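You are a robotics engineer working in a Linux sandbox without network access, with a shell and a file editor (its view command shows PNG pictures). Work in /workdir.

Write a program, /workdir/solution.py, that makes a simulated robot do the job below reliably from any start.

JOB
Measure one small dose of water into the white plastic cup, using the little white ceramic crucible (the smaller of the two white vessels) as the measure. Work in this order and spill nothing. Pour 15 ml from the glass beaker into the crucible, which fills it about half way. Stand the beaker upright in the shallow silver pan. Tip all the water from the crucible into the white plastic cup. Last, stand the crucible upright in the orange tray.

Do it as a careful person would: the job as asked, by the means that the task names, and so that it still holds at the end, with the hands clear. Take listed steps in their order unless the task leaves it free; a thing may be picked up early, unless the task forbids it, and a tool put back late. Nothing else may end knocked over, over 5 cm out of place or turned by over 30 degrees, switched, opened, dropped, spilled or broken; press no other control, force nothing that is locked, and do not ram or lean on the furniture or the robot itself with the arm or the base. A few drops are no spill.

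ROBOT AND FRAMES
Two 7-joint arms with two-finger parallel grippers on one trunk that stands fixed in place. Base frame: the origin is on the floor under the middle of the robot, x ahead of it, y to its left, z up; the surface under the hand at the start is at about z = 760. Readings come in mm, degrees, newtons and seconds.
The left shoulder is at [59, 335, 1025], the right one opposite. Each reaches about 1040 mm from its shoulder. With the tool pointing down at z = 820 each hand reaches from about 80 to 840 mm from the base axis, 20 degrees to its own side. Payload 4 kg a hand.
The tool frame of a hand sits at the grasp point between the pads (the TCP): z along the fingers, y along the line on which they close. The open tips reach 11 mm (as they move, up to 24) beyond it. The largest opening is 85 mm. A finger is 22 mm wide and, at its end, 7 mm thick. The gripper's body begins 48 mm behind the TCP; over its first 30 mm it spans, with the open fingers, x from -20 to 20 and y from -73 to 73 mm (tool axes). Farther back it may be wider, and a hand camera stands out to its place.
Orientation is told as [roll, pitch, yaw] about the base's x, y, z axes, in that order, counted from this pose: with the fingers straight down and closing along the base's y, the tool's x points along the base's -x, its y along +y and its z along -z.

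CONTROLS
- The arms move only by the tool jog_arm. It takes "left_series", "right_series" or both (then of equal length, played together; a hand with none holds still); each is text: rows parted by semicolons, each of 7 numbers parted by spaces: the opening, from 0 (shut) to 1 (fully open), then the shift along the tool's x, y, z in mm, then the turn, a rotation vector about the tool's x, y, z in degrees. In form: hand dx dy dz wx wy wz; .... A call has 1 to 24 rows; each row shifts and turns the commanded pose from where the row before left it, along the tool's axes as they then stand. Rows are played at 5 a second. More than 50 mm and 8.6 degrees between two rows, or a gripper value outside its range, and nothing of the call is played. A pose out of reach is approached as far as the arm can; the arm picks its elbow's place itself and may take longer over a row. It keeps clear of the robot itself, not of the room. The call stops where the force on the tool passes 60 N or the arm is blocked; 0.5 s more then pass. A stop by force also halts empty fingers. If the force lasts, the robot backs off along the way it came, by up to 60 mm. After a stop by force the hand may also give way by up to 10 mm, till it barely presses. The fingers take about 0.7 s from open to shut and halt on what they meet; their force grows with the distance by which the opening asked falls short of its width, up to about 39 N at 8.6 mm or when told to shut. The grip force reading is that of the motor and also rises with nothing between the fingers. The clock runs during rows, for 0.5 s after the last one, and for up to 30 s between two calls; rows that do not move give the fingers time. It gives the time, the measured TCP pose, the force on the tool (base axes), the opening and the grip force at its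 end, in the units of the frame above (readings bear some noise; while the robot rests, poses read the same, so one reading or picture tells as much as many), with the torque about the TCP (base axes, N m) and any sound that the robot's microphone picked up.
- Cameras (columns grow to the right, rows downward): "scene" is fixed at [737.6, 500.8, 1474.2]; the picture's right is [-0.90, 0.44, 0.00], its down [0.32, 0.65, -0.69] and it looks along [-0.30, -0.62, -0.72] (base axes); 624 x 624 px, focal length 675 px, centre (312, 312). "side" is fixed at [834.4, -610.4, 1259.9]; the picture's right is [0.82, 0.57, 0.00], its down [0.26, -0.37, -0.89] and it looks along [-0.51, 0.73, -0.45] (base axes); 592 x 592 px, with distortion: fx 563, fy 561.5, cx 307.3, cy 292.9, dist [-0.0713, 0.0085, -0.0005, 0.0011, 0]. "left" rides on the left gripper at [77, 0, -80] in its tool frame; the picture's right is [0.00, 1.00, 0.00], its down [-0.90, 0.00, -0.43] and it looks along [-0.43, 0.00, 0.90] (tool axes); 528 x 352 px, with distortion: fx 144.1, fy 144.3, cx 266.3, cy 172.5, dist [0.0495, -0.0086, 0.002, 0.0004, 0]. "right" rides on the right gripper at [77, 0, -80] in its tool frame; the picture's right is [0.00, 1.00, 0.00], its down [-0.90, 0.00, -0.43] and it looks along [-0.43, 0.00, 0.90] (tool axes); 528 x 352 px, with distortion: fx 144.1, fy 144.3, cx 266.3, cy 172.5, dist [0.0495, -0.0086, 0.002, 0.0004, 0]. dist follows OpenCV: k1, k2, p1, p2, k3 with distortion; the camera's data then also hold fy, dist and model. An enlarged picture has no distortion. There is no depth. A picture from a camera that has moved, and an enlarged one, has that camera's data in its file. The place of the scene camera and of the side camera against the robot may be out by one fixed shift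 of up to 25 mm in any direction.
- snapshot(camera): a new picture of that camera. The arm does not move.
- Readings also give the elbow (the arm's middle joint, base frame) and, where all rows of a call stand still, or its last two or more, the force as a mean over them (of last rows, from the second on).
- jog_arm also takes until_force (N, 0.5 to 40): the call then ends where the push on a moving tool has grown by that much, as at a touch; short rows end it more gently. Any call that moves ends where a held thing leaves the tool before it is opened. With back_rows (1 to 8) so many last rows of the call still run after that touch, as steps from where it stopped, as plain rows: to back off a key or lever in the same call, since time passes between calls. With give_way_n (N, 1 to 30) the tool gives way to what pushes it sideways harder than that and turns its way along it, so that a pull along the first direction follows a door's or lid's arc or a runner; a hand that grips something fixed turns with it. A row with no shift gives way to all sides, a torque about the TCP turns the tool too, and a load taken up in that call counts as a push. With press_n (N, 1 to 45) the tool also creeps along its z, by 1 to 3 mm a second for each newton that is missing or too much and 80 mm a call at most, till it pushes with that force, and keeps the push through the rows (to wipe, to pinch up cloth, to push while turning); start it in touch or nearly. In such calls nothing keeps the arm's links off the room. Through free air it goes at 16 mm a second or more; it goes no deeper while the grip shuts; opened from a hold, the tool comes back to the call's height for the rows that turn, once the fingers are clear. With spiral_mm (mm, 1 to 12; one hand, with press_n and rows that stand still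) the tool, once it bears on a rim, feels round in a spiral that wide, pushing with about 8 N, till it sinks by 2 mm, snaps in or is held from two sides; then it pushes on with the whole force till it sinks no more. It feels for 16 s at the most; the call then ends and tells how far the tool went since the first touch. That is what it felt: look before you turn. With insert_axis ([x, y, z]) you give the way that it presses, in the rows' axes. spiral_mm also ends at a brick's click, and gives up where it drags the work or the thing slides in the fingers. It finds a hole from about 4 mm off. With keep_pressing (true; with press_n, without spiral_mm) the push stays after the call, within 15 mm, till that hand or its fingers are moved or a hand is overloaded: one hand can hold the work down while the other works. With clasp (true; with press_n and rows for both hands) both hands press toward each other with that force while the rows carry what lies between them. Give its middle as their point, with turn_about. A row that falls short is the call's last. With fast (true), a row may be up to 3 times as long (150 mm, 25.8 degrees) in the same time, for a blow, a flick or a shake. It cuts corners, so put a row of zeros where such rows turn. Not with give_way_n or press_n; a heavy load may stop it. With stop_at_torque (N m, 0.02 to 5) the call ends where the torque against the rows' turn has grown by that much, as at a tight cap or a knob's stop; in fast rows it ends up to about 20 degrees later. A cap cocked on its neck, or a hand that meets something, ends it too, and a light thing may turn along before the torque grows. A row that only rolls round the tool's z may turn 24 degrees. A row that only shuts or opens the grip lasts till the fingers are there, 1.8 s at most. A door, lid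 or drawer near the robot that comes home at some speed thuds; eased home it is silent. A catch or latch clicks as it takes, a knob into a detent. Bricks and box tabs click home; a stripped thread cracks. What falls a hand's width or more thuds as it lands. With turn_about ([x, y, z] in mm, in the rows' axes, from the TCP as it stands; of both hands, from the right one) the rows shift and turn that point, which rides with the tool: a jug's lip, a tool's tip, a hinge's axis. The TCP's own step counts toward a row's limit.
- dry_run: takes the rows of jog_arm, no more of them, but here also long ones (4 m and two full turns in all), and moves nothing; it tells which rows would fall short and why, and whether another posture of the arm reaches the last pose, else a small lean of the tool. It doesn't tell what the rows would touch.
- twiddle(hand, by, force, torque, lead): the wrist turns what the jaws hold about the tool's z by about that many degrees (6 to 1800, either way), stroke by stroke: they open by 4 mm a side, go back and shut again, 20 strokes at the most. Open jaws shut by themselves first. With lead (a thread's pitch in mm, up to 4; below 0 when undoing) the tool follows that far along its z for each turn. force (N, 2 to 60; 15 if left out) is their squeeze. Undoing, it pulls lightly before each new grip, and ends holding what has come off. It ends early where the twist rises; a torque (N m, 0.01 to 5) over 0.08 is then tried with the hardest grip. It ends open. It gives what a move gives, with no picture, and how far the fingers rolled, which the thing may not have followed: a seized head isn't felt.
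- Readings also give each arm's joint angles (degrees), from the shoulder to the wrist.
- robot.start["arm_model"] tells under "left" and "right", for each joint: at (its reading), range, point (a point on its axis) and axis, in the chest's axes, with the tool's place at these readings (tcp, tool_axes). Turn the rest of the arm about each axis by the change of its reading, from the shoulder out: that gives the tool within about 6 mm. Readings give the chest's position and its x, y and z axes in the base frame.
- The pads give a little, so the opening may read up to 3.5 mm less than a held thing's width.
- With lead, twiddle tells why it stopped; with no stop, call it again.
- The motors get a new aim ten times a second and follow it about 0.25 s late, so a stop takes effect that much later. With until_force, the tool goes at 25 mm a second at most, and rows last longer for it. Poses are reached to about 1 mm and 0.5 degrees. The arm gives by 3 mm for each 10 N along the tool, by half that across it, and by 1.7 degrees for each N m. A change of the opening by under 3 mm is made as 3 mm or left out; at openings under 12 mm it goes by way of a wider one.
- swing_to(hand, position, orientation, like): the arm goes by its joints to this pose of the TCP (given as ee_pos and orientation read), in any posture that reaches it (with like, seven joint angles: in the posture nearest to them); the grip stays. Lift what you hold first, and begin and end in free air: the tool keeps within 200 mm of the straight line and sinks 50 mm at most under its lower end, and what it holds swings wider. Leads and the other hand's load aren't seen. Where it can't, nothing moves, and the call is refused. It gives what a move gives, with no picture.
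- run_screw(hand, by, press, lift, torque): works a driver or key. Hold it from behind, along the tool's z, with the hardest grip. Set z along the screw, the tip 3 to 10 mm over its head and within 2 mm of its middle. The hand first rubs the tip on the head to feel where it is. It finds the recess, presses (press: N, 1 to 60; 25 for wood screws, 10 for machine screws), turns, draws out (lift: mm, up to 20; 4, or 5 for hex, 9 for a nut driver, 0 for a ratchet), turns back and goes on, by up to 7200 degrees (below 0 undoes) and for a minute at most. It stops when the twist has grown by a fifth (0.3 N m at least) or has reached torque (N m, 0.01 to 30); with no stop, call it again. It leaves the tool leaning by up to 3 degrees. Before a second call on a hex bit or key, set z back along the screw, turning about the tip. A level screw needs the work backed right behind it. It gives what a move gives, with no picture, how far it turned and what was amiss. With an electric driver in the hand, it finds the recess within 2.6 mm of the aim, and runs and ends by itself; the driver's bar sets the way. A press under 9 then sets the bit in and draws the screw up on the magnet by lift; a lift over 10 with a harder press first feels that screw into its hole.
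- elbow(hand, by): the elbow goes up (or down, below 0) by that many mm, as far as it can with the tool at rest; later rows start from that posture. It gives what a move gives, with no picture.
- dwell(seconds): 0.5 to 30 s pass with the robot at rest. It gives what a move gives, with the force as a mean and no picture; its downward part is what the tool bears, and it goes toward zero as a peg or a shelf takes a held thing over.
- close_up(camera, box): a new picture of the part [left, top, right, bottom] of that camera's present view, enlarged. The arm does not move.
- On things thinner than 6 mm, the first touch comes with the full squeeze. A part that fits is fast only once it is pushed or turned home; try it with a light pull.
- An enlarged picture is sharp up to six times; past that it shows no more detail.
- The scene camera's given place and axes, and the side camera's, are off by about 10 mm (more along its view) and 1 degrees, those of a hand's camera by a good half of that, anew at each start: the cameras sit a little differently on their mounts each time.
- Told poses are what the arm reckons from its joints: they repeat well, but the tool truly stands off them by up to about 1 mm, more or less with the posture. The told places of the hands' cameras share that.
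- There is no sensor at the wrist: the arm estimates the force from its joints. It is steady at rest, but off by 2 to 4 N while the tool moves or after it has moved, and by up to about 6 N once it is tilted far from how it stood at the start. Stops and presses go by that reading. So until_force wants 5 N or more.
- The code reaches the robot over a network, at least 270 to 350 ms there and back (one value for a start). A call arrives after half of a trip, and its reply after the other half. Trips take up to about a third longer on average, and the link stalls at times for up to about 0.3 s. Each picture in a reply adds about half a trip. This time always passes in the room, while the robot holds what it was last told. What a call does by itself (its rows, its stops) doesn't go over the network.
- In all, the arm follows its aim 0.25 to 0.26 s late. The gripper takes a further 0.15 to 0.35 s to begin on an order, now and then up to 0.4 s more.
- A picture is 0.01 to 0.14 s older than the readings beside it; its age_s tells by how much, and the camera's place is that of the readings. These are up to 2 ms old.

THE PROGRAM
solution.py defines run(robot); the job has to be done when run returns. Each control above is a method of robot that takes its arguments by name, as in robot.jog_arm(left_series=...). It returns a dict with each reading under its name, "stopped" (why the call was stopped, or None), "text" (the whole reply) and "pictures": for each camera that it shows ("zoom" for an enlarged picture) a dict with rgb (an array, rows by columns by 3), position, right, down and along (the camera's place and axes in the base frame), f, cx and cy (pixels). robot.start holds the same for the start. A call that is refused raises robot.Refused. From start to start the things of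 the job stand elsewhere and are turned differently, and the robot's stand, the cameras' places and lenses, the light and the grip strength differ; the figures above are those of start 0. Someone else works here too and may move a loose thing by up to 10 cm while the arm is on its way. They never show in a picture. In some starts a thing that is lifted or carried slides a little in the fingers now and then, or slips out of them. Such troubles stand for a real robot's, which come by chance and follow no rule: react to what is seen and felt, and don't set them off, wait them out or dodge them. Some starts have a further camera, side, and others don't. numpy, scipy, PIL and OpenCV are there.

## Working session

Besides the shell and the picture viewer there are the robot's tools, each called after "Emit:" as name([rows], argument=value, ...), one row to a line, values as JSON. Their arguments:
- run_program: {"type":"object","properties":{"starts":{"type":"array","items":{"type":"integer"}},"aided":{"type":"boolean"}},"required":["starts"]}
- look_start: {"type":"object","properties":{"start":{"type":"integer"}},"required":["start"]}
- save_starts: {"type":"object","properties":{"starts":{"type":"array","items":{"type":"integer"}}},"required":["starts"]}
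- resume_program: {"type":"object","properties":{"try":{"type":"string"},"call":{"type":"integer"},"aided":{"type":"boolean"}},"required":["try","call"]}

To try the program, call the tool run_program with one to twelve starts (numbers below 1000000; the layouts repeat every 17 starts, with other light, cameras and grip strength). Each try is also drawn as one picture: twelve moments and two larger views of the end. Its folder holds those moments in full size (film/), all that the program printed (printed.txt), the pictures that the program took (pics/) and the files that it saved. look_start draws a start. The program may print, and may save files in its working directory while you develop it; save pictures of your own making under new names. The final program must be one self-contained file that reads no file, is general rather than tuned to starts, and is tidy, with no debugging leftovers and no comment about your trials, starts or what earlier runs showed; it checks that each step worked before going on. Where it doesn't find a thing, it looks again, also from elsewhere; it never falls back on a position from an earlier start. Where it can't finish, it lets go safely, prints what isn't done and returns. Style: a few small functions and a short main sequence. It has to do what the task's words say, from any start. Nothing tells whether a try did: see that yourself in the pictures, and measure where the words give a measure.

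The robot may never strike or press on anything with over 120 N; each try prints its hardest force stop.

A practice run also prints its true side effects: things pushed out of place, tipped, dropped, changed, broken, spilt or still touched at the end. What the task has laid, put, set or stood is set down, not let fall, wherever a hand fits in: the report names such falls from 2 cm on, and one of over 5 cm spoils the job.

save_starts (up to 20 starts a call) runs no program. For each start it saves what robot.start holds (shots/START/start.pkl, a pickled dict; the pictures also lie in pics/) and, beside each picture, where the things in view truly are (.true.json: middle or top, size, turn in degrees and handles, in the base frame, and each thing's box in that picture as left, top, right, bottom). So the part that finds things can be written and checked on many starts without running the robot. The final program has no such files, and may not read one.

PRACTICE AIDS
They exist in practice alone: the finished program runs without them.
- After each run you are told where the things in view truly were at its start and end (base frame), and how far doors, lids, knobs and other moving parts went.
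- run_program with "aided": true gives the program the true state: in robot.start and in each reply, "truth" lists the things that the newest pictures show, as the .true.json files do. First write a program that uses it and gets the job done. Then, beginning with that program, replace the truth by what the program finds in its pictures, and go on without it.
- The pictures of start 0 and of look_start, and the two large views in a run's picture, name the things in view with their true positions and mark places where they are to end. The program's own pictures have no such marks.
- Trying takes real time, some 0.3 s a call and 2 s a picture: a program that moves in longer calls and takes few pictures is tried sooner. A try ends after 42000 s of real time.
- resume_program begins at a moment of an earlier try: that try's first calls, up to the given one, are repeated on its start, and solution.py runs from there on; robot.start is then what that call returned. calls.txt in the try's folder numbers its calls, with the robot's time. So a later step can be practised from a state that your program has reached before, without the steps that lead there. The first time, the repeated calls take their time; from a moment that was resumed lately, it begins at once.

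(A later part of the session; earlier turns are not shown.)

```bash
cd /workdir; cat dev/parts/30_vision.py dev/parts/40_plan.py
```

```text
class View:
    """A picture and its camera, with the camera's known mounting error taken out."""

    def __init__(self, picture, error=np.zeros(6)):
        axes = np.stack([picture[key] for key in ("right", "down", "along")], 1)
        self.position = picture["position"] + axes @ error[:3]
        self.axes = axes @ Rotation.from_rotvec(error[3:], degrees=True).as_matrix()
        self.picture = picture

    def pixels(self, points):
        lens, local = self.picture, (points - self.position) @ self.axes
        x, y = np.moveaxis(local[..., :2] / np.maximum(local[..., 2:], 1), -1, 0)
        k1, k2, p1, p2 = lens.get("dist", np.zeros(4))[:4]
        square = np.minimum(x * x + y * y, 4)
        scale = 1 + k1 * square + k2 * square ** 2
        x, y = (x * scale + 2 * p1 * x * y + p2 * (square + 2 * x * x),
                y * scale + 2 * p2 * x * y + p1 * (square + 2 * y * y))
        return np.stack([lens["cx"] + lens["f"] * x, lens["cy"] + lens.get("fy", lens["f"]) * y], -1)

    def colours(self, points, blur=0.6):
        """The logarithm of red, green and blue at a grid of points; NaN outside the picture."""
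        image = cv2.GaussianBlur(np.log(self.picture["rgb"].astype("f4") + 20), (0, 0), blur)
        return cv2.remap(image, self.pixels(points).astype("f4"), None, cv2.INTER_LINEAR, borderValue=[np.nan] * 3)

    def onto(self, points, z):
        """Where the rays through the points meet the height z."""
        rays = points - self.position
        return self.position + rays * (z - self.position[2]) / rays[..., 2:]


def grid(low, high, cell, z):
    x, y = np.meshgrid(np.arange(low[0], high[0], cell), np.arange(low[1], high[1], cell))
    return np.stack([x, y, np.full_like(x, z)], -1, dtype=float)


def bench_edge(view):
    """The y at which the dark bench on the left begins."""
    points = grid((330, 330), (470, 430), 2, 900)
    grey = np.nan_to_num(np.median(view.colours(points).mean(2), 1))
    return points[np.argmax(grey[:-4] - grey[4:]) + 2, 0, 1]


def edge_ways(view, points):
    """For a grid of points, the direction of the edge there as a doubled angle; long where it is sharp."""
    grey = view.colours(points).mean(2)
    slope = np.nan_to_num(cv2.Sobel(grey, -1, 1, 0) + 1j * cv2.Sobel(grey, -1, 0, 1)) / 8
    ways = slope ** 2 / (cv2.GaussianBlur(abs(slope) ** 2, (0, 0), 3) + FAINT ** 2)
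    return ways / np.maximum(abs(ways), 1.5)


def rim_scores(view, thing, points, sizes=(1,), spout_at=None):
    """For each size and each point of a flat grid, how well sharp edges follow the thing's rim round it."""
    cell, ways = np.linalg.norm(points[0, 1] - points[0, 0]), edge_ways(view, points)
    reach = int((max(sizes) * thing.radius + thing.spout + thing.wall) / cell) + 8
    y, x = np.mgrid[-reach:reach + 1, -reach:reach + 1] * cell
    angles = np.arctan2(-y, -x)
    for size in sizes:
        aside = np.hypot(x, y) - size * thing.outline(np.degrees(angles), spout_at)
        ring = np.exp(-((abs(aside) - thing.wall / 2) / cell) ** 2)
        beyond = np.exp(-(((aside - thing.wall / 2) / cell - 4) / 1.5) ** 2)
        kernel = ring / ring.sum() - 0.6 * beyond / beyond.sum()    # a ring with another round it is no rim
        yield fftconvolve(ways, kernel * np.exp(-2j * angles), "same").real


def orange(colours):
    red, green, blue = np.moveaxis(np.nan_to_num(colours), -1, 0)
    return (red - blue > 0.8) & (red - green > 0.25) & (green - blue > 0.15)


def presence(view, thing, points, cell):
    """For each point of a flat grid, how much it looks like the middle of the thing's top."""
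    if thing.name == "tray":
        return cv2.GaussianBlur(orange(view.colours(points)).astype(float), (0, 0), 30 / cell)
    return next(rim_scores(view, thing, points))


def spot_rim(view, thing, centre, reach, slack, axes, spout_at):
    """The middle of the likeliest rim parallel to the plane of the axes, and its score."""
    cell = thing.radius / 70
    half = np.full(2, thing.radius * (1.15 + slack) + reach)
    local, sizes = grid(-half, half, cell, 0), np.linspace(1 - slack, 1 + slack, int(slack * 140) + 1)
    scores = np.array([*rim_scores(view, thing, centre + local @ axes.T, sizes, spout_at)])
    scores *= np.linalg.norm(local, axis=2) < reach
    size, row, column = np.unravel_index(scores.argmax(), scores.shape)
    return view.position + (centre + axes @ local[row, column] - view.position) / sizes[size], scores.max()


def trace_rim(view, centre, spokes, radii, wall):
    """Points along the middle of a rim that lies close to these radii, and how clear each is."""
    step = 0.125
    radii = radii[:, None] + np.arange(-20, 21) * step
    colours = view.colours(centre + radii[..., None] * spokes[:, None], blur=1.0)
    edges = np.nan_to_num(np.linalg.norm(np.gradient(colours, axis=1), axis=2))
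    edges /= edges.max(1, keepdims=True) + 0.01
    both = sum(np.roll(edges, side * round(wall / 2 / step), axis=1) for side in (-1, 1))[:, 14:-14]
    found = np.average(radii[:, 14:-14], 1, (both - both.min(1, keepdims=True)) ** 2 + 1e-9)
    return centre + found[:, None] * spokes, np.ptp(both, axis=1)


def fit_rim(view, thing, centre, reach, slack=0.03, axes=np.eye(3), spout_at=None):
    """The middle of the thing's rim near the centre, and a score up to 1.

    The rim may lie aside by the reach, and nearer or farther by the share `slack` of its distance.
    """
    def misses(middle):
        rays = points - view.position
        met = view.position + rays * ((middle - view.position) @ axes[:, 2] / (rays @ axes[:, 2]))[:, None]
        return (np.linalg.norm(met - middle, axis=1) - radii) * clear

    radii = thing.outline(ANGLES, spout_at)
    centre, score = spot_rim(view, thing, centre, reach, slack, axes, spout_at)
    for _ in range(2):
        points, clear = trace_rim(view, centre, AROUND @ axes.T, radii, thing.wall)
        centre = least_squares(misses, centre, loss="cauchy", f_scale=0.15).x
    return centre, score


def fit_tray(view, tray):
    """The middle of the tray's rim, its heading, and a score up to 1 for its size."""
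    points = grid(tray.xy - 130, tray.xy + 130, 1, tray.top[2])
    covered = orange(view.colours(points)) & orange(view.colours(points - (tray.height - 2) * UP))
    if not covered.any():
        return tray.top, tray.heading, 0.0
    patches = cv2.connectedComponents(covered.astype("u1"))[1]
    footprint = points[patches == np.bincount(patches[covered]).argmax()]
    middle, sides, angle = cv2.minAreaRect(footprint[:, :2].astype("f4"))
    misfit = np.abs(np.sort(sides) - 2 * np.sort(tray.half) - 2 * tray.radius).max()
    return np.r_[middle, tray.top[2]], angle + 90 * (sides[1] > sides[0]), 1 - misfit / 15


def spout_scores(view, thing, rim, axes=np.eye(3)):
    """For each of the ANGLES, how well the rim slants there as on the two flanks of a spout."""
    angles, radii = np.mgrid[0:360:0.5, thing.radius - 4:thing.radius + 8:0.3]
    slant = edge_ways(view, rim + radii[..., None] * flat(angles) @ axes.T).imag
    outline = thing.outline(angles, 0)
    flanks = -np.gradient(outline, axis=0) * np.exp(-((radii - outline) / thing.wall) ** 2)
    return np.array([np.sum(slant * np.roll(flanks, int(2 * at), 0)) for at in ANGLES]) / abs(flanks).sum()


def water_depth(view, vessel, rim, axes=np.eye(3)):
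    """How far below the rim the water crosses the vessel's axis, and how clear its edge is.

    Water is bluer than the wall beside it, and in the shade of the crucible also brighter.
    """
    depths = vessel.height * np.arange(0.1, 0.8, 0.002)[:, None, None]
    spokes = AROUND @ axes.T
    spokes -= axes[:, 2] * spokes[:, 2:] / axes[2, 2]
    inside, outside = (rim - depths * axes[:, 2] + (vessel.bore - vessel.taper * depths + side) * spokes
                       for side in (-0.4, 0.4))
    step = view.colours(inside, blur=1.0) - view.colours(outside, blur=1.0)
    signs = step[..., 2] - step[..., 0]
    if vessel.name == "crucible":
        hidden = np.linalg.norm(view.onto(outside, rim[2]) - rim, axis=2) > vessel.bore
        signs += np.where(hidden, np.nan, 0.2 * np.maximum(step[..., 2], 0))
    scores = np.nansum(np.clip(signs, -0.15, 0.15), 1) / (np.isfinite(signs).sum(1) + 10)
    return depths.flat[scores.argmax()], scores.max()


@dataclass
class Step:
    """A step of the job: the ways in which the arm could do it, and what to do along the chosen one."""
    paths: Callable
    target: object
    action: Callable = None
    words: str = ""


@dataclass
class Course:
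    """A rehearsed way through one or more steps."""
    pose: np.ndarray
    joints: np.ndarray
    grip: Grip
    cost: float = 0.0
    leeway: float = np.inf
    legs: list = field(default_factory=list)        # (swivel of the elbow, path, grip) for each step


def headings(pose, step=15):
    """Headings that the wrist may be able to turn to."""
    return pose[3] + np.arange(-270, 271, step)


def between(pose, end, share):
    """A waypoint in front of the wall cabinet, with a share of the turn done."""
    x, y = (pose[:2] + end[:2]) / 2
    return np.r_[min(x, 390), np.clip(y, -220, 220), ALOFT, pose[3:] + share * (end - pose)[3:]]


def short_of(grip, target, heading):
    """The pose aloft from which the target shows beyond the fingers and what they hold."""
    lean = grip.lean if grip else 30
    return np.r_[target.xy - (60 + 1.5 * lean) * flat(heading)[:2], ALOFT, heading, lean]


def tilts(vessel):
    """Those on the way to pouring: carried, waiting, and on to the steepest."""
    steep = (vessel.brim, vessel.brim + 12) if vessel.spout else (50, 80, 110)
    return max(vessel.brim - 20, 0), max(vessel.brim - 9, 0), *steep


def tilted(grip, target, heading, tilt):
    """The pose that has the held vessel's lip over the target, as low as is safe."""
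    vessel, (cos, sin) = grip.thing, cos_sin(tilt)
    reach = vessel.radius + vessel.wall / 2 + vessel.spout
    if vessel.spout:
        height = max(3 + vessel.height * cos - vessel.spout * sin, target.height + 12) + 1.5 * max(0, 38 - tilt)
        aside = -flat(heading) - vessel.radius * np.radians(grip.twist) * flat(heading + 90)
    else:
        height = target.height + max(5 + vessel.height * cos - 8 * sin, 10)
        aside = 5 * flat(heading)       # so that what clings to the outside also drips into the target
    lip = np.r_[target.xy, TABLE + height] + aside
    return grip.pose(lip - reach * (cos * flat(heading) - sin * UP), heading, tilt)


def free_paths(end, pose, grip):
    """To a pose, with whatever is held kept upright."""
    end = np.r_[end[:4], grip.lean] if grip else end
    for share in (0.1, 0.5, 0.9):
        yield [between(pose, end, share), end], grip, abs(share - 0.5) / 100


def look_paths(thing, pose, grip):
    """To where the thing is in view."""
    for heading in headings(pose, 30):
        yield from free_paths(short_of(grip, thing, heading), pose, grip)


def grasp_paths(vessel, pose, _):
    """Over the vessel, down beside it, and in along the fingers."""
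    turns = vessel.heading + np.array([-360, 0, 360]) if vessel.spout else headings(pose, 20)
    leans = (30, 40, 20, 10, 0) if vessel.spout else (45, 35, 55)
    for heading, lean, share in product(turns, leans, (0.2, 0.8)):
        grip = Grip(vessel, lean, vessel.hold * tool_axes(np.array([0, lean]))[2])
        held = grip.above(vessel.xy, vessel.foot, heading)
        near = backed_off(held, 75)
        over = at_height(near, ALOFT)
        if abs(heading - pose[3]) < 330:
            yield [between(pose, over, share), over, near, held], grip, abs(lean - leans[0]) / 100


def pour_paths(target, pose, grip):
    """Across upright, round to a heading while beginning to tip, down, over, and back."""
    for heading, swing in product(headings(pose), (-70, 0, 70)):
        curve = [tilted(grip, target, heading, tilt) for tilt in tilts(grip.thing)]
        turned = at_height(curve[0], ALOFT)
        path = [at_height(pose, ALOFT), short_of(grip, target, heading + swing), turned, *curve, curve[0], turned]
        yield path, grip, abs(swing) / 1000


def place_paths(target, pose, grip):
    """Upright, across to where the target is in view, over it, down, and out."""
    for heading, swing in product(headings(pose), (-70, 0, 70)):
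        risen = np.r_[pose[:2], ALOFT, pose[3] + swing, grip.lean]
        down = grip.above(target.xy, target.floor, heading)
        out = backed_off(down, 75)
        path = [risen, short_of(grip, target, heading), at_height(down, ALOFT), down, out, at_height(out, ALOFT)]
        yield path, grip, abs(swing) / 1000


def rehearse_step(arm, courses, step):
    """Extends each course by each path. Keeps the best few for each way of holding the vessel."""
    swivels = (0, -20, 20) if courses[0].grip else (0, -20, 20, -40, 40, -70, 70)
    trials = [(course, swivel, np.array([course.pose, *path]), grip, bias) for course in courses
              for path, grip, bias in step.paths(step.target, course.pose, course.grip) for swivel in swivels]
    vessel, load = trials[0][3] and trials[0][3].thing, None
    others = [thing for thing in arm.things if thing is not vessel]
    if courses[0].grip:
        depths = np.linspace(0.2, 0.85, 3)[:, None] * vessel.height
        spots = [grip.rim - depths * grip.up for _, _, _, grip, _ in trials]
        load = np.array(spots), vessel.radius + 4, [thing for thing in others if thing is not step.target]
    joints, leeway, travel = arm.rehearse(
        np.array([trial[0].joints for trial in trials]), np.array([trial[1] for trial in trials], float),
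        np.array([trial[2] for trial in trials]), others, vessel.gape if vessel else 85, load)
    costs = np.exp(-np.maximum(leeway, -5) / 12) + np.maximum(-leeway, 0) / 2 + travel / 2500
    longer = [Course(path[-1], end, grip, course.cost + bias + cost, min(course.leeway, least),
                     course.legs + [(swivel, path[1:], grip)])
              for (course, swivel, path, grip, bias), end, least, cost in zip(trials, joints, leeway, costs)]
    kept = {}
    for course in sorted(longer, key=lambda course: course.cost):
        kind = kept.setdefault(course.grip and course.grip.lean, [])
        if len(kind) < 3 and all(abs(course.pose[3] - other.pose[3]) > 40 for other in kind):
            kind.append(course)
    best = sorted((course for kind in kept.values() for course in kind), key=lambda course: course.cost)
    return [course for course in best if course.cost < best[0].cost + 3][:8]


def best_course(arm, steps):
    """The safest way through the steps from where the arm is."""
    courses = [Course(arm.pose, arm.read("joint angles"), arm.grip)]
    for step in steps:
        courses = rehearse_step(arm, courses, step)
    return courses[0]


def begin(arm, steps):
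    """Readies the elbow for the first of the steps. Gives its path and the grip."""
    course = best_course(arm, steps)
    if course.leeway < -10:
        raise Trouble(f"the {arm.side} arm has no clear way")
    swivel, path, grip = course.legs[0]
    arm.swing(*arm.swivelled(arm.read("joint angles")[None], arm.pose[None], np.array([swivel])))
    return path, grip


def travel(arm, end):
    """Goes to a pose, or to where a thing is in view."""
    step = Step(look_paths, end) if isinstance(end, Thing) else Step(free_paths, end * arm.mirror)
    arm.go(*begin(arm, [step])[0])


def park(arm):
    """Takes the arm out of the way, and unwinds its joints."""
    travel(arm, REST)
    if np.abs(arm.read("joint angles") - REST_JOINTS).max() > 20:
        arm.swing(REST_JOINTS)
```

```bash
cd /workdir; cat dev/parts/50_look.py dev/parts/60_job.py
```

```text
def fixed_views(robot):
    return [View(robot.snapshot(camera=name)["pictures"][name])
            for name in ("scene", "side") if name in robot.start["pictures"]]


def guess(views, thing, others):
    """Puts the thing where it shows best in all the views, apart from where the others stand."""
    points, votes = grid(*WORK_AREA, 2, TABLE + thing.height), 0
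    slop = cv2.getStructuringElement(cv2.MORPH_ELLIPSE, (19, 19))
    for view in views:
        votes = votes + cv2.GaussianBlur(cv2.dilate(presence(view, thing, points, 2), slop), (0, 0), 3)
    for other in others:
        votes[other.outside(points) < thing.radius] = -np.inf
    thing.xy, thing.foot, thing.spout_votes = points.reshape(-1, 3)[votes.argmax(), :2], 0.0, 0


def sight(arm, thing, reach, sure=SURE):
    """Measures a standing thing within reach of its last place. Gives the view and the rim, if it shows."""
    view = arm.close_up(thing.top, thing.radius + np.hypot(*thing.half) + 0.8 * reach)
    if view is None:
        return None
    if thing.name == "tray":
        rim, heading, score = fit_tray(view, thing)
    else:
        (rim, score), heading = fit_rim(view, thing, thing.top, reach, 0.03 if arm.mount_error.any() else 0.06), 0
    if score < sure:
        return None
    if thing.spout:
        thing.spout_votes = 0.6 * thing.spout_votes + spout_scores(view, thing, rim)
        heading = ANGLES[thing.spout_votes.argmax()]
    thing.xy, thing.heading = view.onto(rim, thing.top[2])[:2], wrap(heading)
    return view, rim


def calibrate(arm, sightings):
    """Finds how the camera is really mounted, from things seen from several sides."""
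    def misses(unknown):
        result = [unknown[:6] / [5, 5, 5, 0.5, 0.5, 0.5], unknown[6:] / 50]
        for thing, view, rim in sightings:
            seen, true = (rim - view.position) @ view.axes, View(view.picture, unknown[:6])
            place = thing.top + np.r_[unknown[6:].reshape(-1, 2)[arm.things.index(thing)], 0]
            ray, distance = (place - true.position) @ true.axes, np.linalg.norm(seen)
            result += [np.cross(ray, seen) / distance / 0.6, [100 * (np.linalg.norm(ray) / distance - 1)]]
        return np.concatenate(result)

    unknown = np.zeros(6 + 2 * len(arm.things))
    for loss in ("soft_l1", "cauchy"):
        unknown = least_squares(misses, unknown, loss=loss).x
    arm.mount_error = unknown[:6]
    for thing, shift in zip(arm.things, unknown[6:].reshape(-1, 2)):
        thing.xy = thing.xy + shift


def survey(arms):
    """Finds all the things, and calibrates each hand's camera on them."""
    robot, things, seen = arms[0].robot, arms[0].things, set()
    views = [View(picture) for picture in robot.start["pictures"].values()]
    for index, thing in enumerate(things):
        guess(views, thing, things[:index])
    for arm in arms:
        arm.go(np.r_[350, arm.position[1:], TOUR[-1, 3:]] * [1, 1, 1, arm.mirror[3], 1])
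        park(arm)
    views += fixed_views(robot)
    for arm in arms:
        sightings = []
        for pose in TOUR:
            travel(arm, pose)
            views.append(arm.snapshot())
            for index, thing in enumerate(things):
                if thing not in seen:
                    guess(views, thing, {*seen, *things[:index]})
                sighting = sight(arm, thing, 30)
                if sighting:
                    seen.add(thing)
                    sightings += [] if thing.name == "tray" else [(thing, *sighting)]
        calibrate(arm, sightings)
        park(arm)
    for thing in set(things) - seen:
        arm = arms[0] if thing.xy[1] > 0 else arms[1]
        find(arm, thing)
        park(arm)


def find(arm, thing):
    """Looks for a thing at its last place and all over the desk, from here and then from elsewhere."""
    others = [other for other in arm.things if other is not thing and not (arm.grip and other is arm.grip.thing)]
    last, views = replace(thing), []
    for lookout in (None, last, thing, READY, thing, TOUR[0], thing, TOUR[1], thing):
        with suppress(Trouble):
            if lookout is not None:
                travel(arm, lookout)
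        thing.xy, thing.foot = last.xy, last.foot
        if sight(arm, thing, 20):
            return
        views += [arm.snapshot(), *fixed_views(arm.robot)]
        guess(views, thing, others)
        if sight(arm, thing, 30):
            return
    raise Trouble(f"the {thing.name} is not to be seen")


def confirm(arm, thing, shift=15, sure=SURE):
    """Measures a thing again, and makes sure that it stands within the shift of its last place."""
    last = thing.xy
    sighting = sight(arm, thing, 15, sure)
    if not sighting or np.linalg.norm(thing.xy - last) > shift:
        raise Moved(f"the {thing.name} is not where it was")
    return sighting


def check_grip(arm):
    """Measures where the vessel sits in the hand. Gives the view, its rim and its axes."""
    grip, vessel = arm.grip, arm.grip.thing
    rim, axes = arm.position + arm.axes @ grip.rim, arm.axes @ tool_axes(np.array([0, grip.lean])).T
    view = arm.close_up(rim, vessel.radius + 12)
    rim, score = fit_rim(view, vessel, rim, 12, 0.12, axes, grip.twist)
    if score < 0.8 * SURE or abs(arm.read("gripper_width") - 2 * vessel.radius) > 6:
        raise Slipped(f"the {vessel.name} is slipping out")
    grip.rim = (rim - arm.position) @ arm.axes * [1, 0, 1]
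    if vessel.spout:
        turns = grip.twist + wrap(ANGLES - grip.twist)
        grip.twist = turns[np.argmax(spout_scores(view, vessel, rim, axes) - abs(turns - grip.twist) / 200)]
    if np.linalg.norm(grip.rim - vessel.hold * grip.up) > vessel.hold / 3 + 5 or abs(grip.twist) > 20:
        raise Slipped(f"the {vessel.name} has slid too far")
    return view, rim, axes


def rise(arm):
    """Brings the hand aloft from wherever it is, and what it holds upright."""
    if arm.grip:
        arm.go(at_height(arm.pose, ALOFT), mm=14)
        arm.go(np.r_[arm.pose[:4], arm.grip.lean])
    elif arm.pose[2] < ALOFT - 5:
        arm.go(backed_off(arm.pose, min(75, ALOFT - arm.pose[2])), mm=15)
        arm.go(at_height(arm.pose, ALOFT))


def touch_down(arm, down, margin):
    """Lowers the vessel by feel from the margin over the pose. Gives how much higher it came to stand."""
    arm.go(at_height(down, max(arm.pose[2], down[2])), at_height(down, min(arm.pose[2], down[2] + margin)))
    arm.glide(at_height(down, down[2] - 9), mm=margin / 8, until_force=6)
    return arm.pose[2] - down[2]


def release(arm):
    arm.set_fingers(arm.grip.thing.gape)
    arm.grip = None
    rise(arm)


def put_back(arm):
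    """Stands whatever is still in the hand where it was taken from, and lets go."""
    grip, vessel = arm.grip, arm.grip.thing
    if arm.read("gripper_width") > vessel.radius:
        if np.linalg.norm(arm.position[:2] - vessel.xy) > 20:
            rise(arm)
            path, _ = begin(arm, [Step(place_paths, Thing("spot", xy=vessel.xy, floor=vessel.foot))])
            arm.go(*path[:3])
        touch_down(arm, grip.above(vessel.xy, vessel.foot, arm.pose[3]), 45)
    release(arm)


def take(arm, vessel, path, grip):
    """Grasps the vessel and lifts it, looking at each stage."""
    heading = path[-1][3]
    arm.set_fingers(vessel.gape)
    arm.go(*path[:2])
    confirm(arm, vessel)
    if vessel.spout:
        heading += wrap(vessel.heading - heading)
    if abs(heading - path[-1][3]) > 12:
        raise Moved("the spout points another way")
    arm.go(backed_off(grip.above(vessel.xy, vessel.foot, heading), 75))
    confirm(arm, vessel)
    held = grip.above(vessel.xy, vessel.foot, heading)
    arm.go(backed_off(held, 70))
    if not arm.glide(held, mm=8, until_force=10):
        raise Moved(f"something is in the way to the {vessel.name}")
    confirm(arm, vessel, shift=4)
    arm.set_fingers(0)
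    arm.grip = grip
    for height, speed in ((held[2] + 15, 5), (held[2] + 40, 8), (ALOFT, 14)):
        arm.glide(at_height(held, height), mm=speed)
        view, rim, axes = check_grip(arm)
        if vessel.spout:
            depth, clear = water_depth(view, vessel, rim, axes)
            vessel.depths += [depth] * int(clear / 0.02)


def hover(arm, target, path):
    """Brings the held vessel's lip over the target, tipped not quite enough to run. Gives the heading."""
    heading = path[2][3]
    arm.go(*path[:2])
    confirm(arm, target)
    check_grip(arm)
    carried, waiting = (tilted(arm.grip, target, heading, tilt) for tilt in tilts(arm.grip.thing)[:2])
    arm.go(at_height(carried, ALOFT))
    check_grip(arm)
    arm.go(carried, waiting, mm=12, degrees=3)
    return heading


def content(crucible, view, rim, axes=np.eye(3)):
    """Reads the crucible's level. Gives its water in ml."""
    depth, clear = water_depth(view, crucible, rim, axes)
    crucible.depths = [depth] if clear > 0.035 else []
    return CRUCIBLE_VOLUME - crucible.room(depth) if crucible.depths else 0.0


def head_for(volume, rows):
    """How far beyond the onset of the flow the beaker tips, on average, to pour the volume in so many rows."""
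    return (volume / 0.43 / (rows + 0.6)) ** (2 / 3) + 0.09 * volume


def burst(arm, crucible, heading, top):
    """Tips the beaker briskly to the first of these tilts, through the others, and briskly back."""
    waiting = tilts(arm.grip.thing)[1]
    series = [*np.arange(top[0], waiting, -3)[:0:-1], *top, *np.arange(top[-1], waiting, -4)[1:], waiting]
    arm.play([tilted(arm.grip, crucible, heading, tilt) for tilt in series])
    arm.robot.dwell(seconds=1)


def measure_out(arm, crucible, path, grip):
    """Pours the dose in short, even bursts, since a dribble sprays. What each gave corrects the next."""
    beaker, heading, onset = grip.thing, hover(arm, crucible, path), 4.2
    volume = content(crucible, *confirm(arm, crucible))
    for _ in range(7):
        if volume > DOSE - 1.3:
            break
        check_grip(arm)
        arm.go(tilted(grip, crucible, heading, tilts(beaker)[1]), mm=5)
        confirm(arm, crucible, shift=3)
        wanted = min(DOSE - volume, 12.5)
        rows = 1 + int(wanted / 2.6)
        middle = beaker.brim + onset + head_for(wanted, rows)
        burst(arm, crucible, heading, middle + 0.063 * wanted * np.linspace(-1, 1, rows + 1))
        gained = max(content(crucible, *confirm(arm, crucible)) - volume, 0)
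        onset += min(head_for(wanted, rows) - head_for(gained, rows), 2)
        if gained and not volume:
            onset -= 0.6        # a wet lip runs sooner
        beaker.depths = [beaker.depth + gained / beaker.room(1)]
        volume += gained
    print(f"{volume:.1f} ml are in the crucible")
    if volume <= DOSE - 1.3:
        raise Trouble("the crucible does not fill")
    arm.go(tilted(grip, crucible, heading, tilts(beaker)[0]), path[-1], mm=12, degrees=3)


def tip_out(arm, cup, path, grip):
    """Empties the crucible into the cup."""
    crucible, heading = grip.thing, hover(arm, cup, path)
    for _ in range(3):
        check_grip(arm)
        confirm(arm, cup, sure=0.6 * SURE)
        curve = [tilted(grip, cup, heading, tilt) for tilt in tilts(crucible)[1:]]
        arm.go(curve[0], mm=5)
        arm.glide(*curve[1:], mm=12, degrees=5)
        arm.robot.dwell(seconds=3)
        arm.glide(*curve[::-1], mm=12, degrees=7)
        if content(crucible, *check_grip(arm)) < 1:
            return arm.go(path[-1])
    raise Trouble("the crucible does not empty")


def stand(arm, base, path, grip):
    """Stands the held vessel on the base, lets go, and sees that it is there."""
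    vessel = grip.thing
    arm.go(*path[:2])
    if base.height:
        confirm(arm, base)
    check_grip(arm)
    down = grip.above(base.xy, base.floor, path[3][3])
    arm.go(at_height(down, ALOFT), at_height(down, down[2] + 40))
    check_grip(arm)
    if touch_down(arm, grip.above(base.xy, base.floor, path[3][3]), 14) > 6:
        arm.go(at_height(down, ALOFT), path[1], mm=14)
        find(arm, base)
        moved = np.linalg.norm(grip.above(base.xy, base.floor, path[3][3]) - down) > 5
        raise (Moved if moved else Slipped)(f"the {vessel.name} does not go into the {base.name}")
    vessel.xy, vessel.foot, vessel.spout_votes = base.xy, base.floor, 0
    release(arm)
    find(arm, vessel)
    if base.height:
        arm.go(path[1])
        find(arm, base)
        if base.outside(vessel.top) > -0.9 * vessel.radius:
            vessel.foot = 0.0
            raise Moved(f"the {vessel.name} is not in the {base.name}")


def handle(arm, vessel, steps):
    """Takes the vessel and does the steps with it, striking off each that is done."""
    grasp = Step(grasp_paths, vessel, take)
    travel(arm, READY)
    for _ in range(12):
        step = steps[0] if arm.grip else grasp
        path, grip = begin(arm, steps if arm.grip else [grasp, *steps])
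        try:
            step.action(arm, step.target, path, grip)
        except Moved as trouble:
            print(f"Looking again: {trouble}")
            rise(arm)
            find(arm, step.target)
        except Slipped as trouble:
            print(f"Taking it afresh: {trouble}")
            put_back(arm)
            find(arm, vessel)
        else:
            if step is not grasp:
                steps.pop(0)
        if not steps:
            travel(arm, READY)
            return park(arm)
    raise Trouble(f"the {vessel.name} gives too much trouble")


def fitter_arm(arms, vessel, steps):
    """The arm that has the safer way through the steps, and its leeway."""
    courses = [best_course(arm, [Step(free_paths, READY * arm.mirror), Step(grasp_paths, vessel), *steps])
               for arm in arms]
    arm, course = min(zip(arms, courses), key=lambda pair: pair[1].cost)
    return arm, course.leeway


def free_spot(things):
    """A clear place on the desk that both arms reach well."""
    points = grid((440, -150), (560, 50), 10, TABLE).reshape(-1, 3)
    room = np.min([thing.outside(points) for thing in things], 0)
    best = np.argmax(np.minimum(room, 100) - np.linalg.norm(points[:, :2] - [480, -60], axis=1) / 5)
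    return Thing("spot", xy=points[best, :2])


def run(robot):
    tray = Thing("tray", 3, 24, 2, floor=4, half=(53.5, 33.5))
    beaker = Thing("beaker", 34.5, 95, 1.7, spout=3.7, bore=33, hold=27)
    pan = Thing("pan", 44.3, 15, 0.7, floor=4)
    cup = Thing("cup", 31.6, 61, 0.8)
    crucible = Thing("crucible", 20.15, 40, 1.4, bore=17.95, taper=0.115, hold=9)
    things = [tray, beaker, pan, cup, crucible]
    arms = [Arm(robot, side, things) for side in ("left", "right")]
    with_beaker = [Step(pour_paths, crucible, measure_out, "pour the dose into the crucible"),
                   Step(place_paths, pan, stand, "stand the beaker in the pan")]
    with_crucible = [Step(pour_paths, cup, tip_out, "tip the water into the cup"),
                     Step(place_paths, tray, stand, "stand the crucible in the tray")]
    try:
        survey(arms)
        if fitter_arm(arms, beaker, with_beaker)[1] < 0:
            closer = [Step(place_paths, free_spot(things), stand)]
            handle(fitter_arm(arms, crucible, closer)[0], crucible, closer)
        handle(fitter_arm(arms, beaker, with_beaker)[0], beaker, with_beaker)
        handle(fitter_arm(arms, crucible, with_crucible)[0], crucible, with_crucible)
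    except (Trouble, robot.Refused) as trouble:
        print(f"Stopped: {trouble}. Not done:", "; ".join(step.words for step in with_beaker + with_crucible))
        for arm in arms:
            with suppress(Trouble, robot.Refused):
                put_back(arm) if arm.grip else rise(arm)
```

```bash
cd /workdir; cat dev/harness.py; ls runs | tail -15; cat runs/019_start103/printed.txt | head -30; cat runs/019_start116/printed.txt | head; tail -15 runs/019_start117/printed.txt
```

```text
import sys,pickle,time,os,shutil,importlib.util,traceback; sys.path.insert(0,'/workdir/dev')
import numpy as np
shutil.copy('/workdir/dev/sol.py','sol_used.py')
spec=importlib.util.spec_from_file_location('sol','sol_used.py'); sol=importlib.util.module_from_spec(spec); sys.modules['sol']=sol; spec.loader.exec_module(sol)
NM={'beaker':'lab beaker','crucible':'crucible','cup':'plastic cup','pan':'weighing pan','tray':'small sample tray'}
np.set_printoptions(suppress=True,precision=1,linewidth=250)
START=int(os.getcwd().split('start')[-1].split('_')[0])
class S: stack=[]; R=None; ctx={}; last={}
def log(*a): print(S.R.n,'%.0f'%S.R.last['clock'],'/'.join(S.stack),*a,file=S.R.ev,flush=True)
class Proxy:
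    def __init__(s,robot):
        s.r=robot; s.start=dict(robot.start,pictures={k:v for k,v in robot.start['pictures'].items() if k!='side' or START%2==0 or START<100}); s.Refused=robot.Refused; s.n=0; s.truth={}; s.last=robot.start; s.log=open('log.txt','w'); s.ev=open('ev.txt','w'); s.see(robot.start)
        pickle.dump(robot.start,open('start.pkl','wb'))
    def see(s,r):
        t=r.get('truth') or []
        if isinstance(t,dict): t=t.get('things',[])
        for x in t: s.truth[x['name']]=x
    def __getattr__(s,name):
        def call(**kw):
            try: r=getattr(s.r,name)(**kw)
            except s.Refused as e: log('REFUSED',name,e); raise
            s.n+=1; s.see(r)
            if r.get('pictures'):
                pickle.dump(dict(pic=list(r['pictures'].values())[0],state={k:v for k,v in s.last.items() if k!='pictures'},truth=dict(s.truth),kw=kw,ctx=dict(S.ctx)),open('p%03d_%s_%s_%s.pkl'%(s.n,'-'.join(x[:5] for x in S.stack),kw['camera'],S.ctx.get('name','')),'wb'))
            else:
                s.last=r; h=kw.get('hand') or ('left' if 'left_series' in kw else 'right')
                if h+'_ee_pos' in r: print(s.n,'%.1f'%r['clock'],'/'.join(S.stack),name,h,r[h+'_ee_pos'],r[h+'_orientation'],r[h+'_joint angles'],r[h+'_gripper_width'],r[h+'_wrist_force'],r['stopped'],r.get('sound',''),file=s.log,flush=True)
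                if r['stopped'] and 'touch_down' not in S.stack: log('STOPPED',r['stopped'])
            return r
        return call
def hook(name,before=None,after=None,push=True):
    f=getattr(sol,name)
    def g(*a,**k):
        if push: S.stack.append(name)
        try:
            if before: before(*a,**k)
            r=f(*a,**k)
            if after: after(r,*a,**k)
            return r
        except sol.Trouble as e:
            if not getattr(e,'told',0): e.told=1; log('RAISE',type(e).__name__,e)
            raise
        finally:
            if push: S.stack.pop()
    setattr(sol,name,g)
def true_xy(t):
    x=S.R.truth.get(NM.get(t.name))
    return None if not x else np.array(x['centre'][:2])-(2*sol.flat(x['yaw']+180)[:2] if t.spout else 0)
def thingd(t): return dict(t.__dict__,depths=list(t.depths))
def b_sight(arm,t,reach,*a,**k): S.ctx=dict(name=t.name,thing=thingd(t),err=arm.mount_error,reach=reach); S.last.clear()
def a_sight(r,arm,t,*a,**k):
    q=true_xy(t); x=S.R.truth.get(NM[t.name])
    log('sight',arm.side[0],t.name,'OK' if r else 'no','sc %.2f'%S.last.get('sc',-1),t.xy,'' if q is None else 'err %s'%(t.xy-q),'dz %.1f'%(r[1][2]-t.top[2]) if r else '',
        ('head %.0f/%.0f depth %s'%(t.heading,sol.wrap(x['yaw']+180) if x else 999,S.last.get('wd')) if r and t.spout else '')); S.ctx={}
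def a_fit(r,*a,**k): S.last.setdefault('sc',r[-1]); S.last['c']=r[0]
def a_wd(r,*a,**k): S.last['wd']='%.1f(%.0f)'%(r[0],r[1]*1000)
def b_grip(arm): g=arm.grip; S.ctx=dict(name=g.thing.name,thing=thingd(g.thing),err=arm.mount_error,grip=(g.lean,g.rim)); S.last.clear(); S.arm=arm
WD=sol.water_depth
def a_grip(r,arm):
    g=arm.grip; x=S.R.truth.get(NM[g.thing.name]); ax=r[2]; e=''
    if x: e='err %s tilt %s/%.0f'%(ax.T@(r[1]-(np.array(x['centre'])+ax[:,2]*(g.thing.height/2+.3)-(2*ax[:,0] if g.thing.spout else 0))),x.get('tilt'),g.lean-arm.pose[4])
    log('grip',g.thing.name,'sc %.2f'%S.last['sc'],'slide',sol.tool_axes(np.array([0,g.lean]))@(g.rim-g.thing.hold*g.up),'tw %d'%g.twist,'w',arm.read('gripper_width'),e,'lvl %.1f'%WD(r[0],g.thing,r[1],r[2])[0] if g.thing.spout and ax[2,2]>.99 else ''); S.ctx={}
def a_course(c,arm,steps):
    if len(steps)>1 or c.grip or c.leeway<5: log('plan',arm.side,'cost %.2f lee %.0f lean %s'%(c.cost,c.leeway,c.grip and c.grip.lean),*['(%d h%d)'%(l,p[-1][3]) for l,p,g in c.legs])
def install():
    for n in('survey','find','take','measure_out','tip_out','stand','put_back'): hook(n)
    hook('sight',b_sight,a_sight,False); hook('check_grip',b_grip,a_grip,False)
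    hook('fit_rim',None,a_fit,False); hook('fit_tray',None,a_fit,False); hook('water_depth',None,a_wd,False)
    hook('guess',None,lambda r,v,t,o: (true_xy(t) is None or np.linalg.norm(t.xy-true_xy(t))>25 or 'find' in S.stack) and log('guess',t.name,t.xy,true_xy(t)),False)
    hook('calibrate',None,lambda r,arm,s: log('calib',arm.side,len(s),arm.mount_error,*[(t.xy-true_xy(t)) for t in arm.things if true_xy(t) is not None]),False)
    hook('best_course',None,a_course,False)
    hook('content',None,lambda r,*a: log('CONTENT %.1f'%r,S.last['wd']),False)
    hook('burst',lambda arm,c,h,b: log('BURST',b-arm.grip.thing.brim,'brim %.1f'%arm.grip.thing.brim,np.unique(arm.grip.thing.depths)))
    hook('touch_down',None,lambda r,arm,*a: log('touch %.1f'%r,arm.reading['stopped']))
def run(robot):
    install(); S.R=Proxy(robot); t0=time.time()
    try: sol.run(S.R)
    except Exception: traceback.print_exc(file=sys.stdout); raise
    print('calls',S.R.n,'clock %.0f'%S.R.last['clock'],'real %.0f'%(time.time()-t0))
016_start21
017_start21
018_start21
019_start102
019_start103
019_start105
019_start107
019_start109
019_start110
019_start111
019_start114
019_start115
019_start116
019_start117
019_start27
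Looking again: the crucible is not where it was
Looking again: the crucible is not where it was
Looking again: the crucible is not where it was
Looking again: the crucible is not where it was
Looking again: the crucible is not where it was
Looking again: the crucible is not where it was
Looking again: the crucible is not where it was
Looking again: the crucible is not where it was
Looking again: the crucible is not where it was
Looking again: the crucible is not where it was
Looking again: the crucible is not where it was
Stopped: the beaker gives too much trouble. Not done: pour the dose into the crucible; stand the beaker in the pan; tip the water into the cup; stand the crucible in the tray
calls 242 clock 432 real 2746
Looking again: the beaker is not where it was
Looking again: the beaker is not where it was
Looking again: the beaker is not where it was
Looking again: the beaker is not where it was
Looking again: the beaker is not where it was
Looking again: the beaker is not where it was
Looking again: the beaker is not where it was
Looking again: the beaker is not where it was
Looking again: the beaker is not where it was
Looking again: the beaker is not where it was
  File "/workdir/dev/harness.py", line 37, in g
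    r=f(*a,**k)
  File "/workdir/runs/019_start117/sol_used.py", line 450, in fit_rim
    centre, score = spot_rim(view, thing, centre, reach, slack, axes, spout_at)
                    ~~~~~~~~^^^^^^^^^^^^^^^^^^^^^^^^^^^^^^^^^^^^^^^^^^^^^^^^^^^
  File "/workdir/runs/019_start117/sol_used.py", line 421, in spot_rim
    scores = np.array([*rim_scores(view, thing, centre + local @ axes.T, sizes, spout_at)])
                      ^^^^^^^^^^^^^^^^^^^^^^^^^^^^^^^^^^^^^^^^^^^^^^^^^^^^^^^^^^^^^^^^^^^^
  File "/workdir/runs/019_start117/sol_used.py", line 392, in rim_scores
    cell, ways = np.linalg.norm(points[0, 1] - points[0, 0]), edge_ways(view, points)
                                                              ~~~~~~~~~^^^^^^^^^^^^^^
  File "/workdir/runs/019_start117/sol_used.py", line 384, in edge_ways
    grey = view.colours(points).mean(2)
           ^^^^^^^^^^^^
AttributeError: 'NoneType' object has no attribute 'colours'
```

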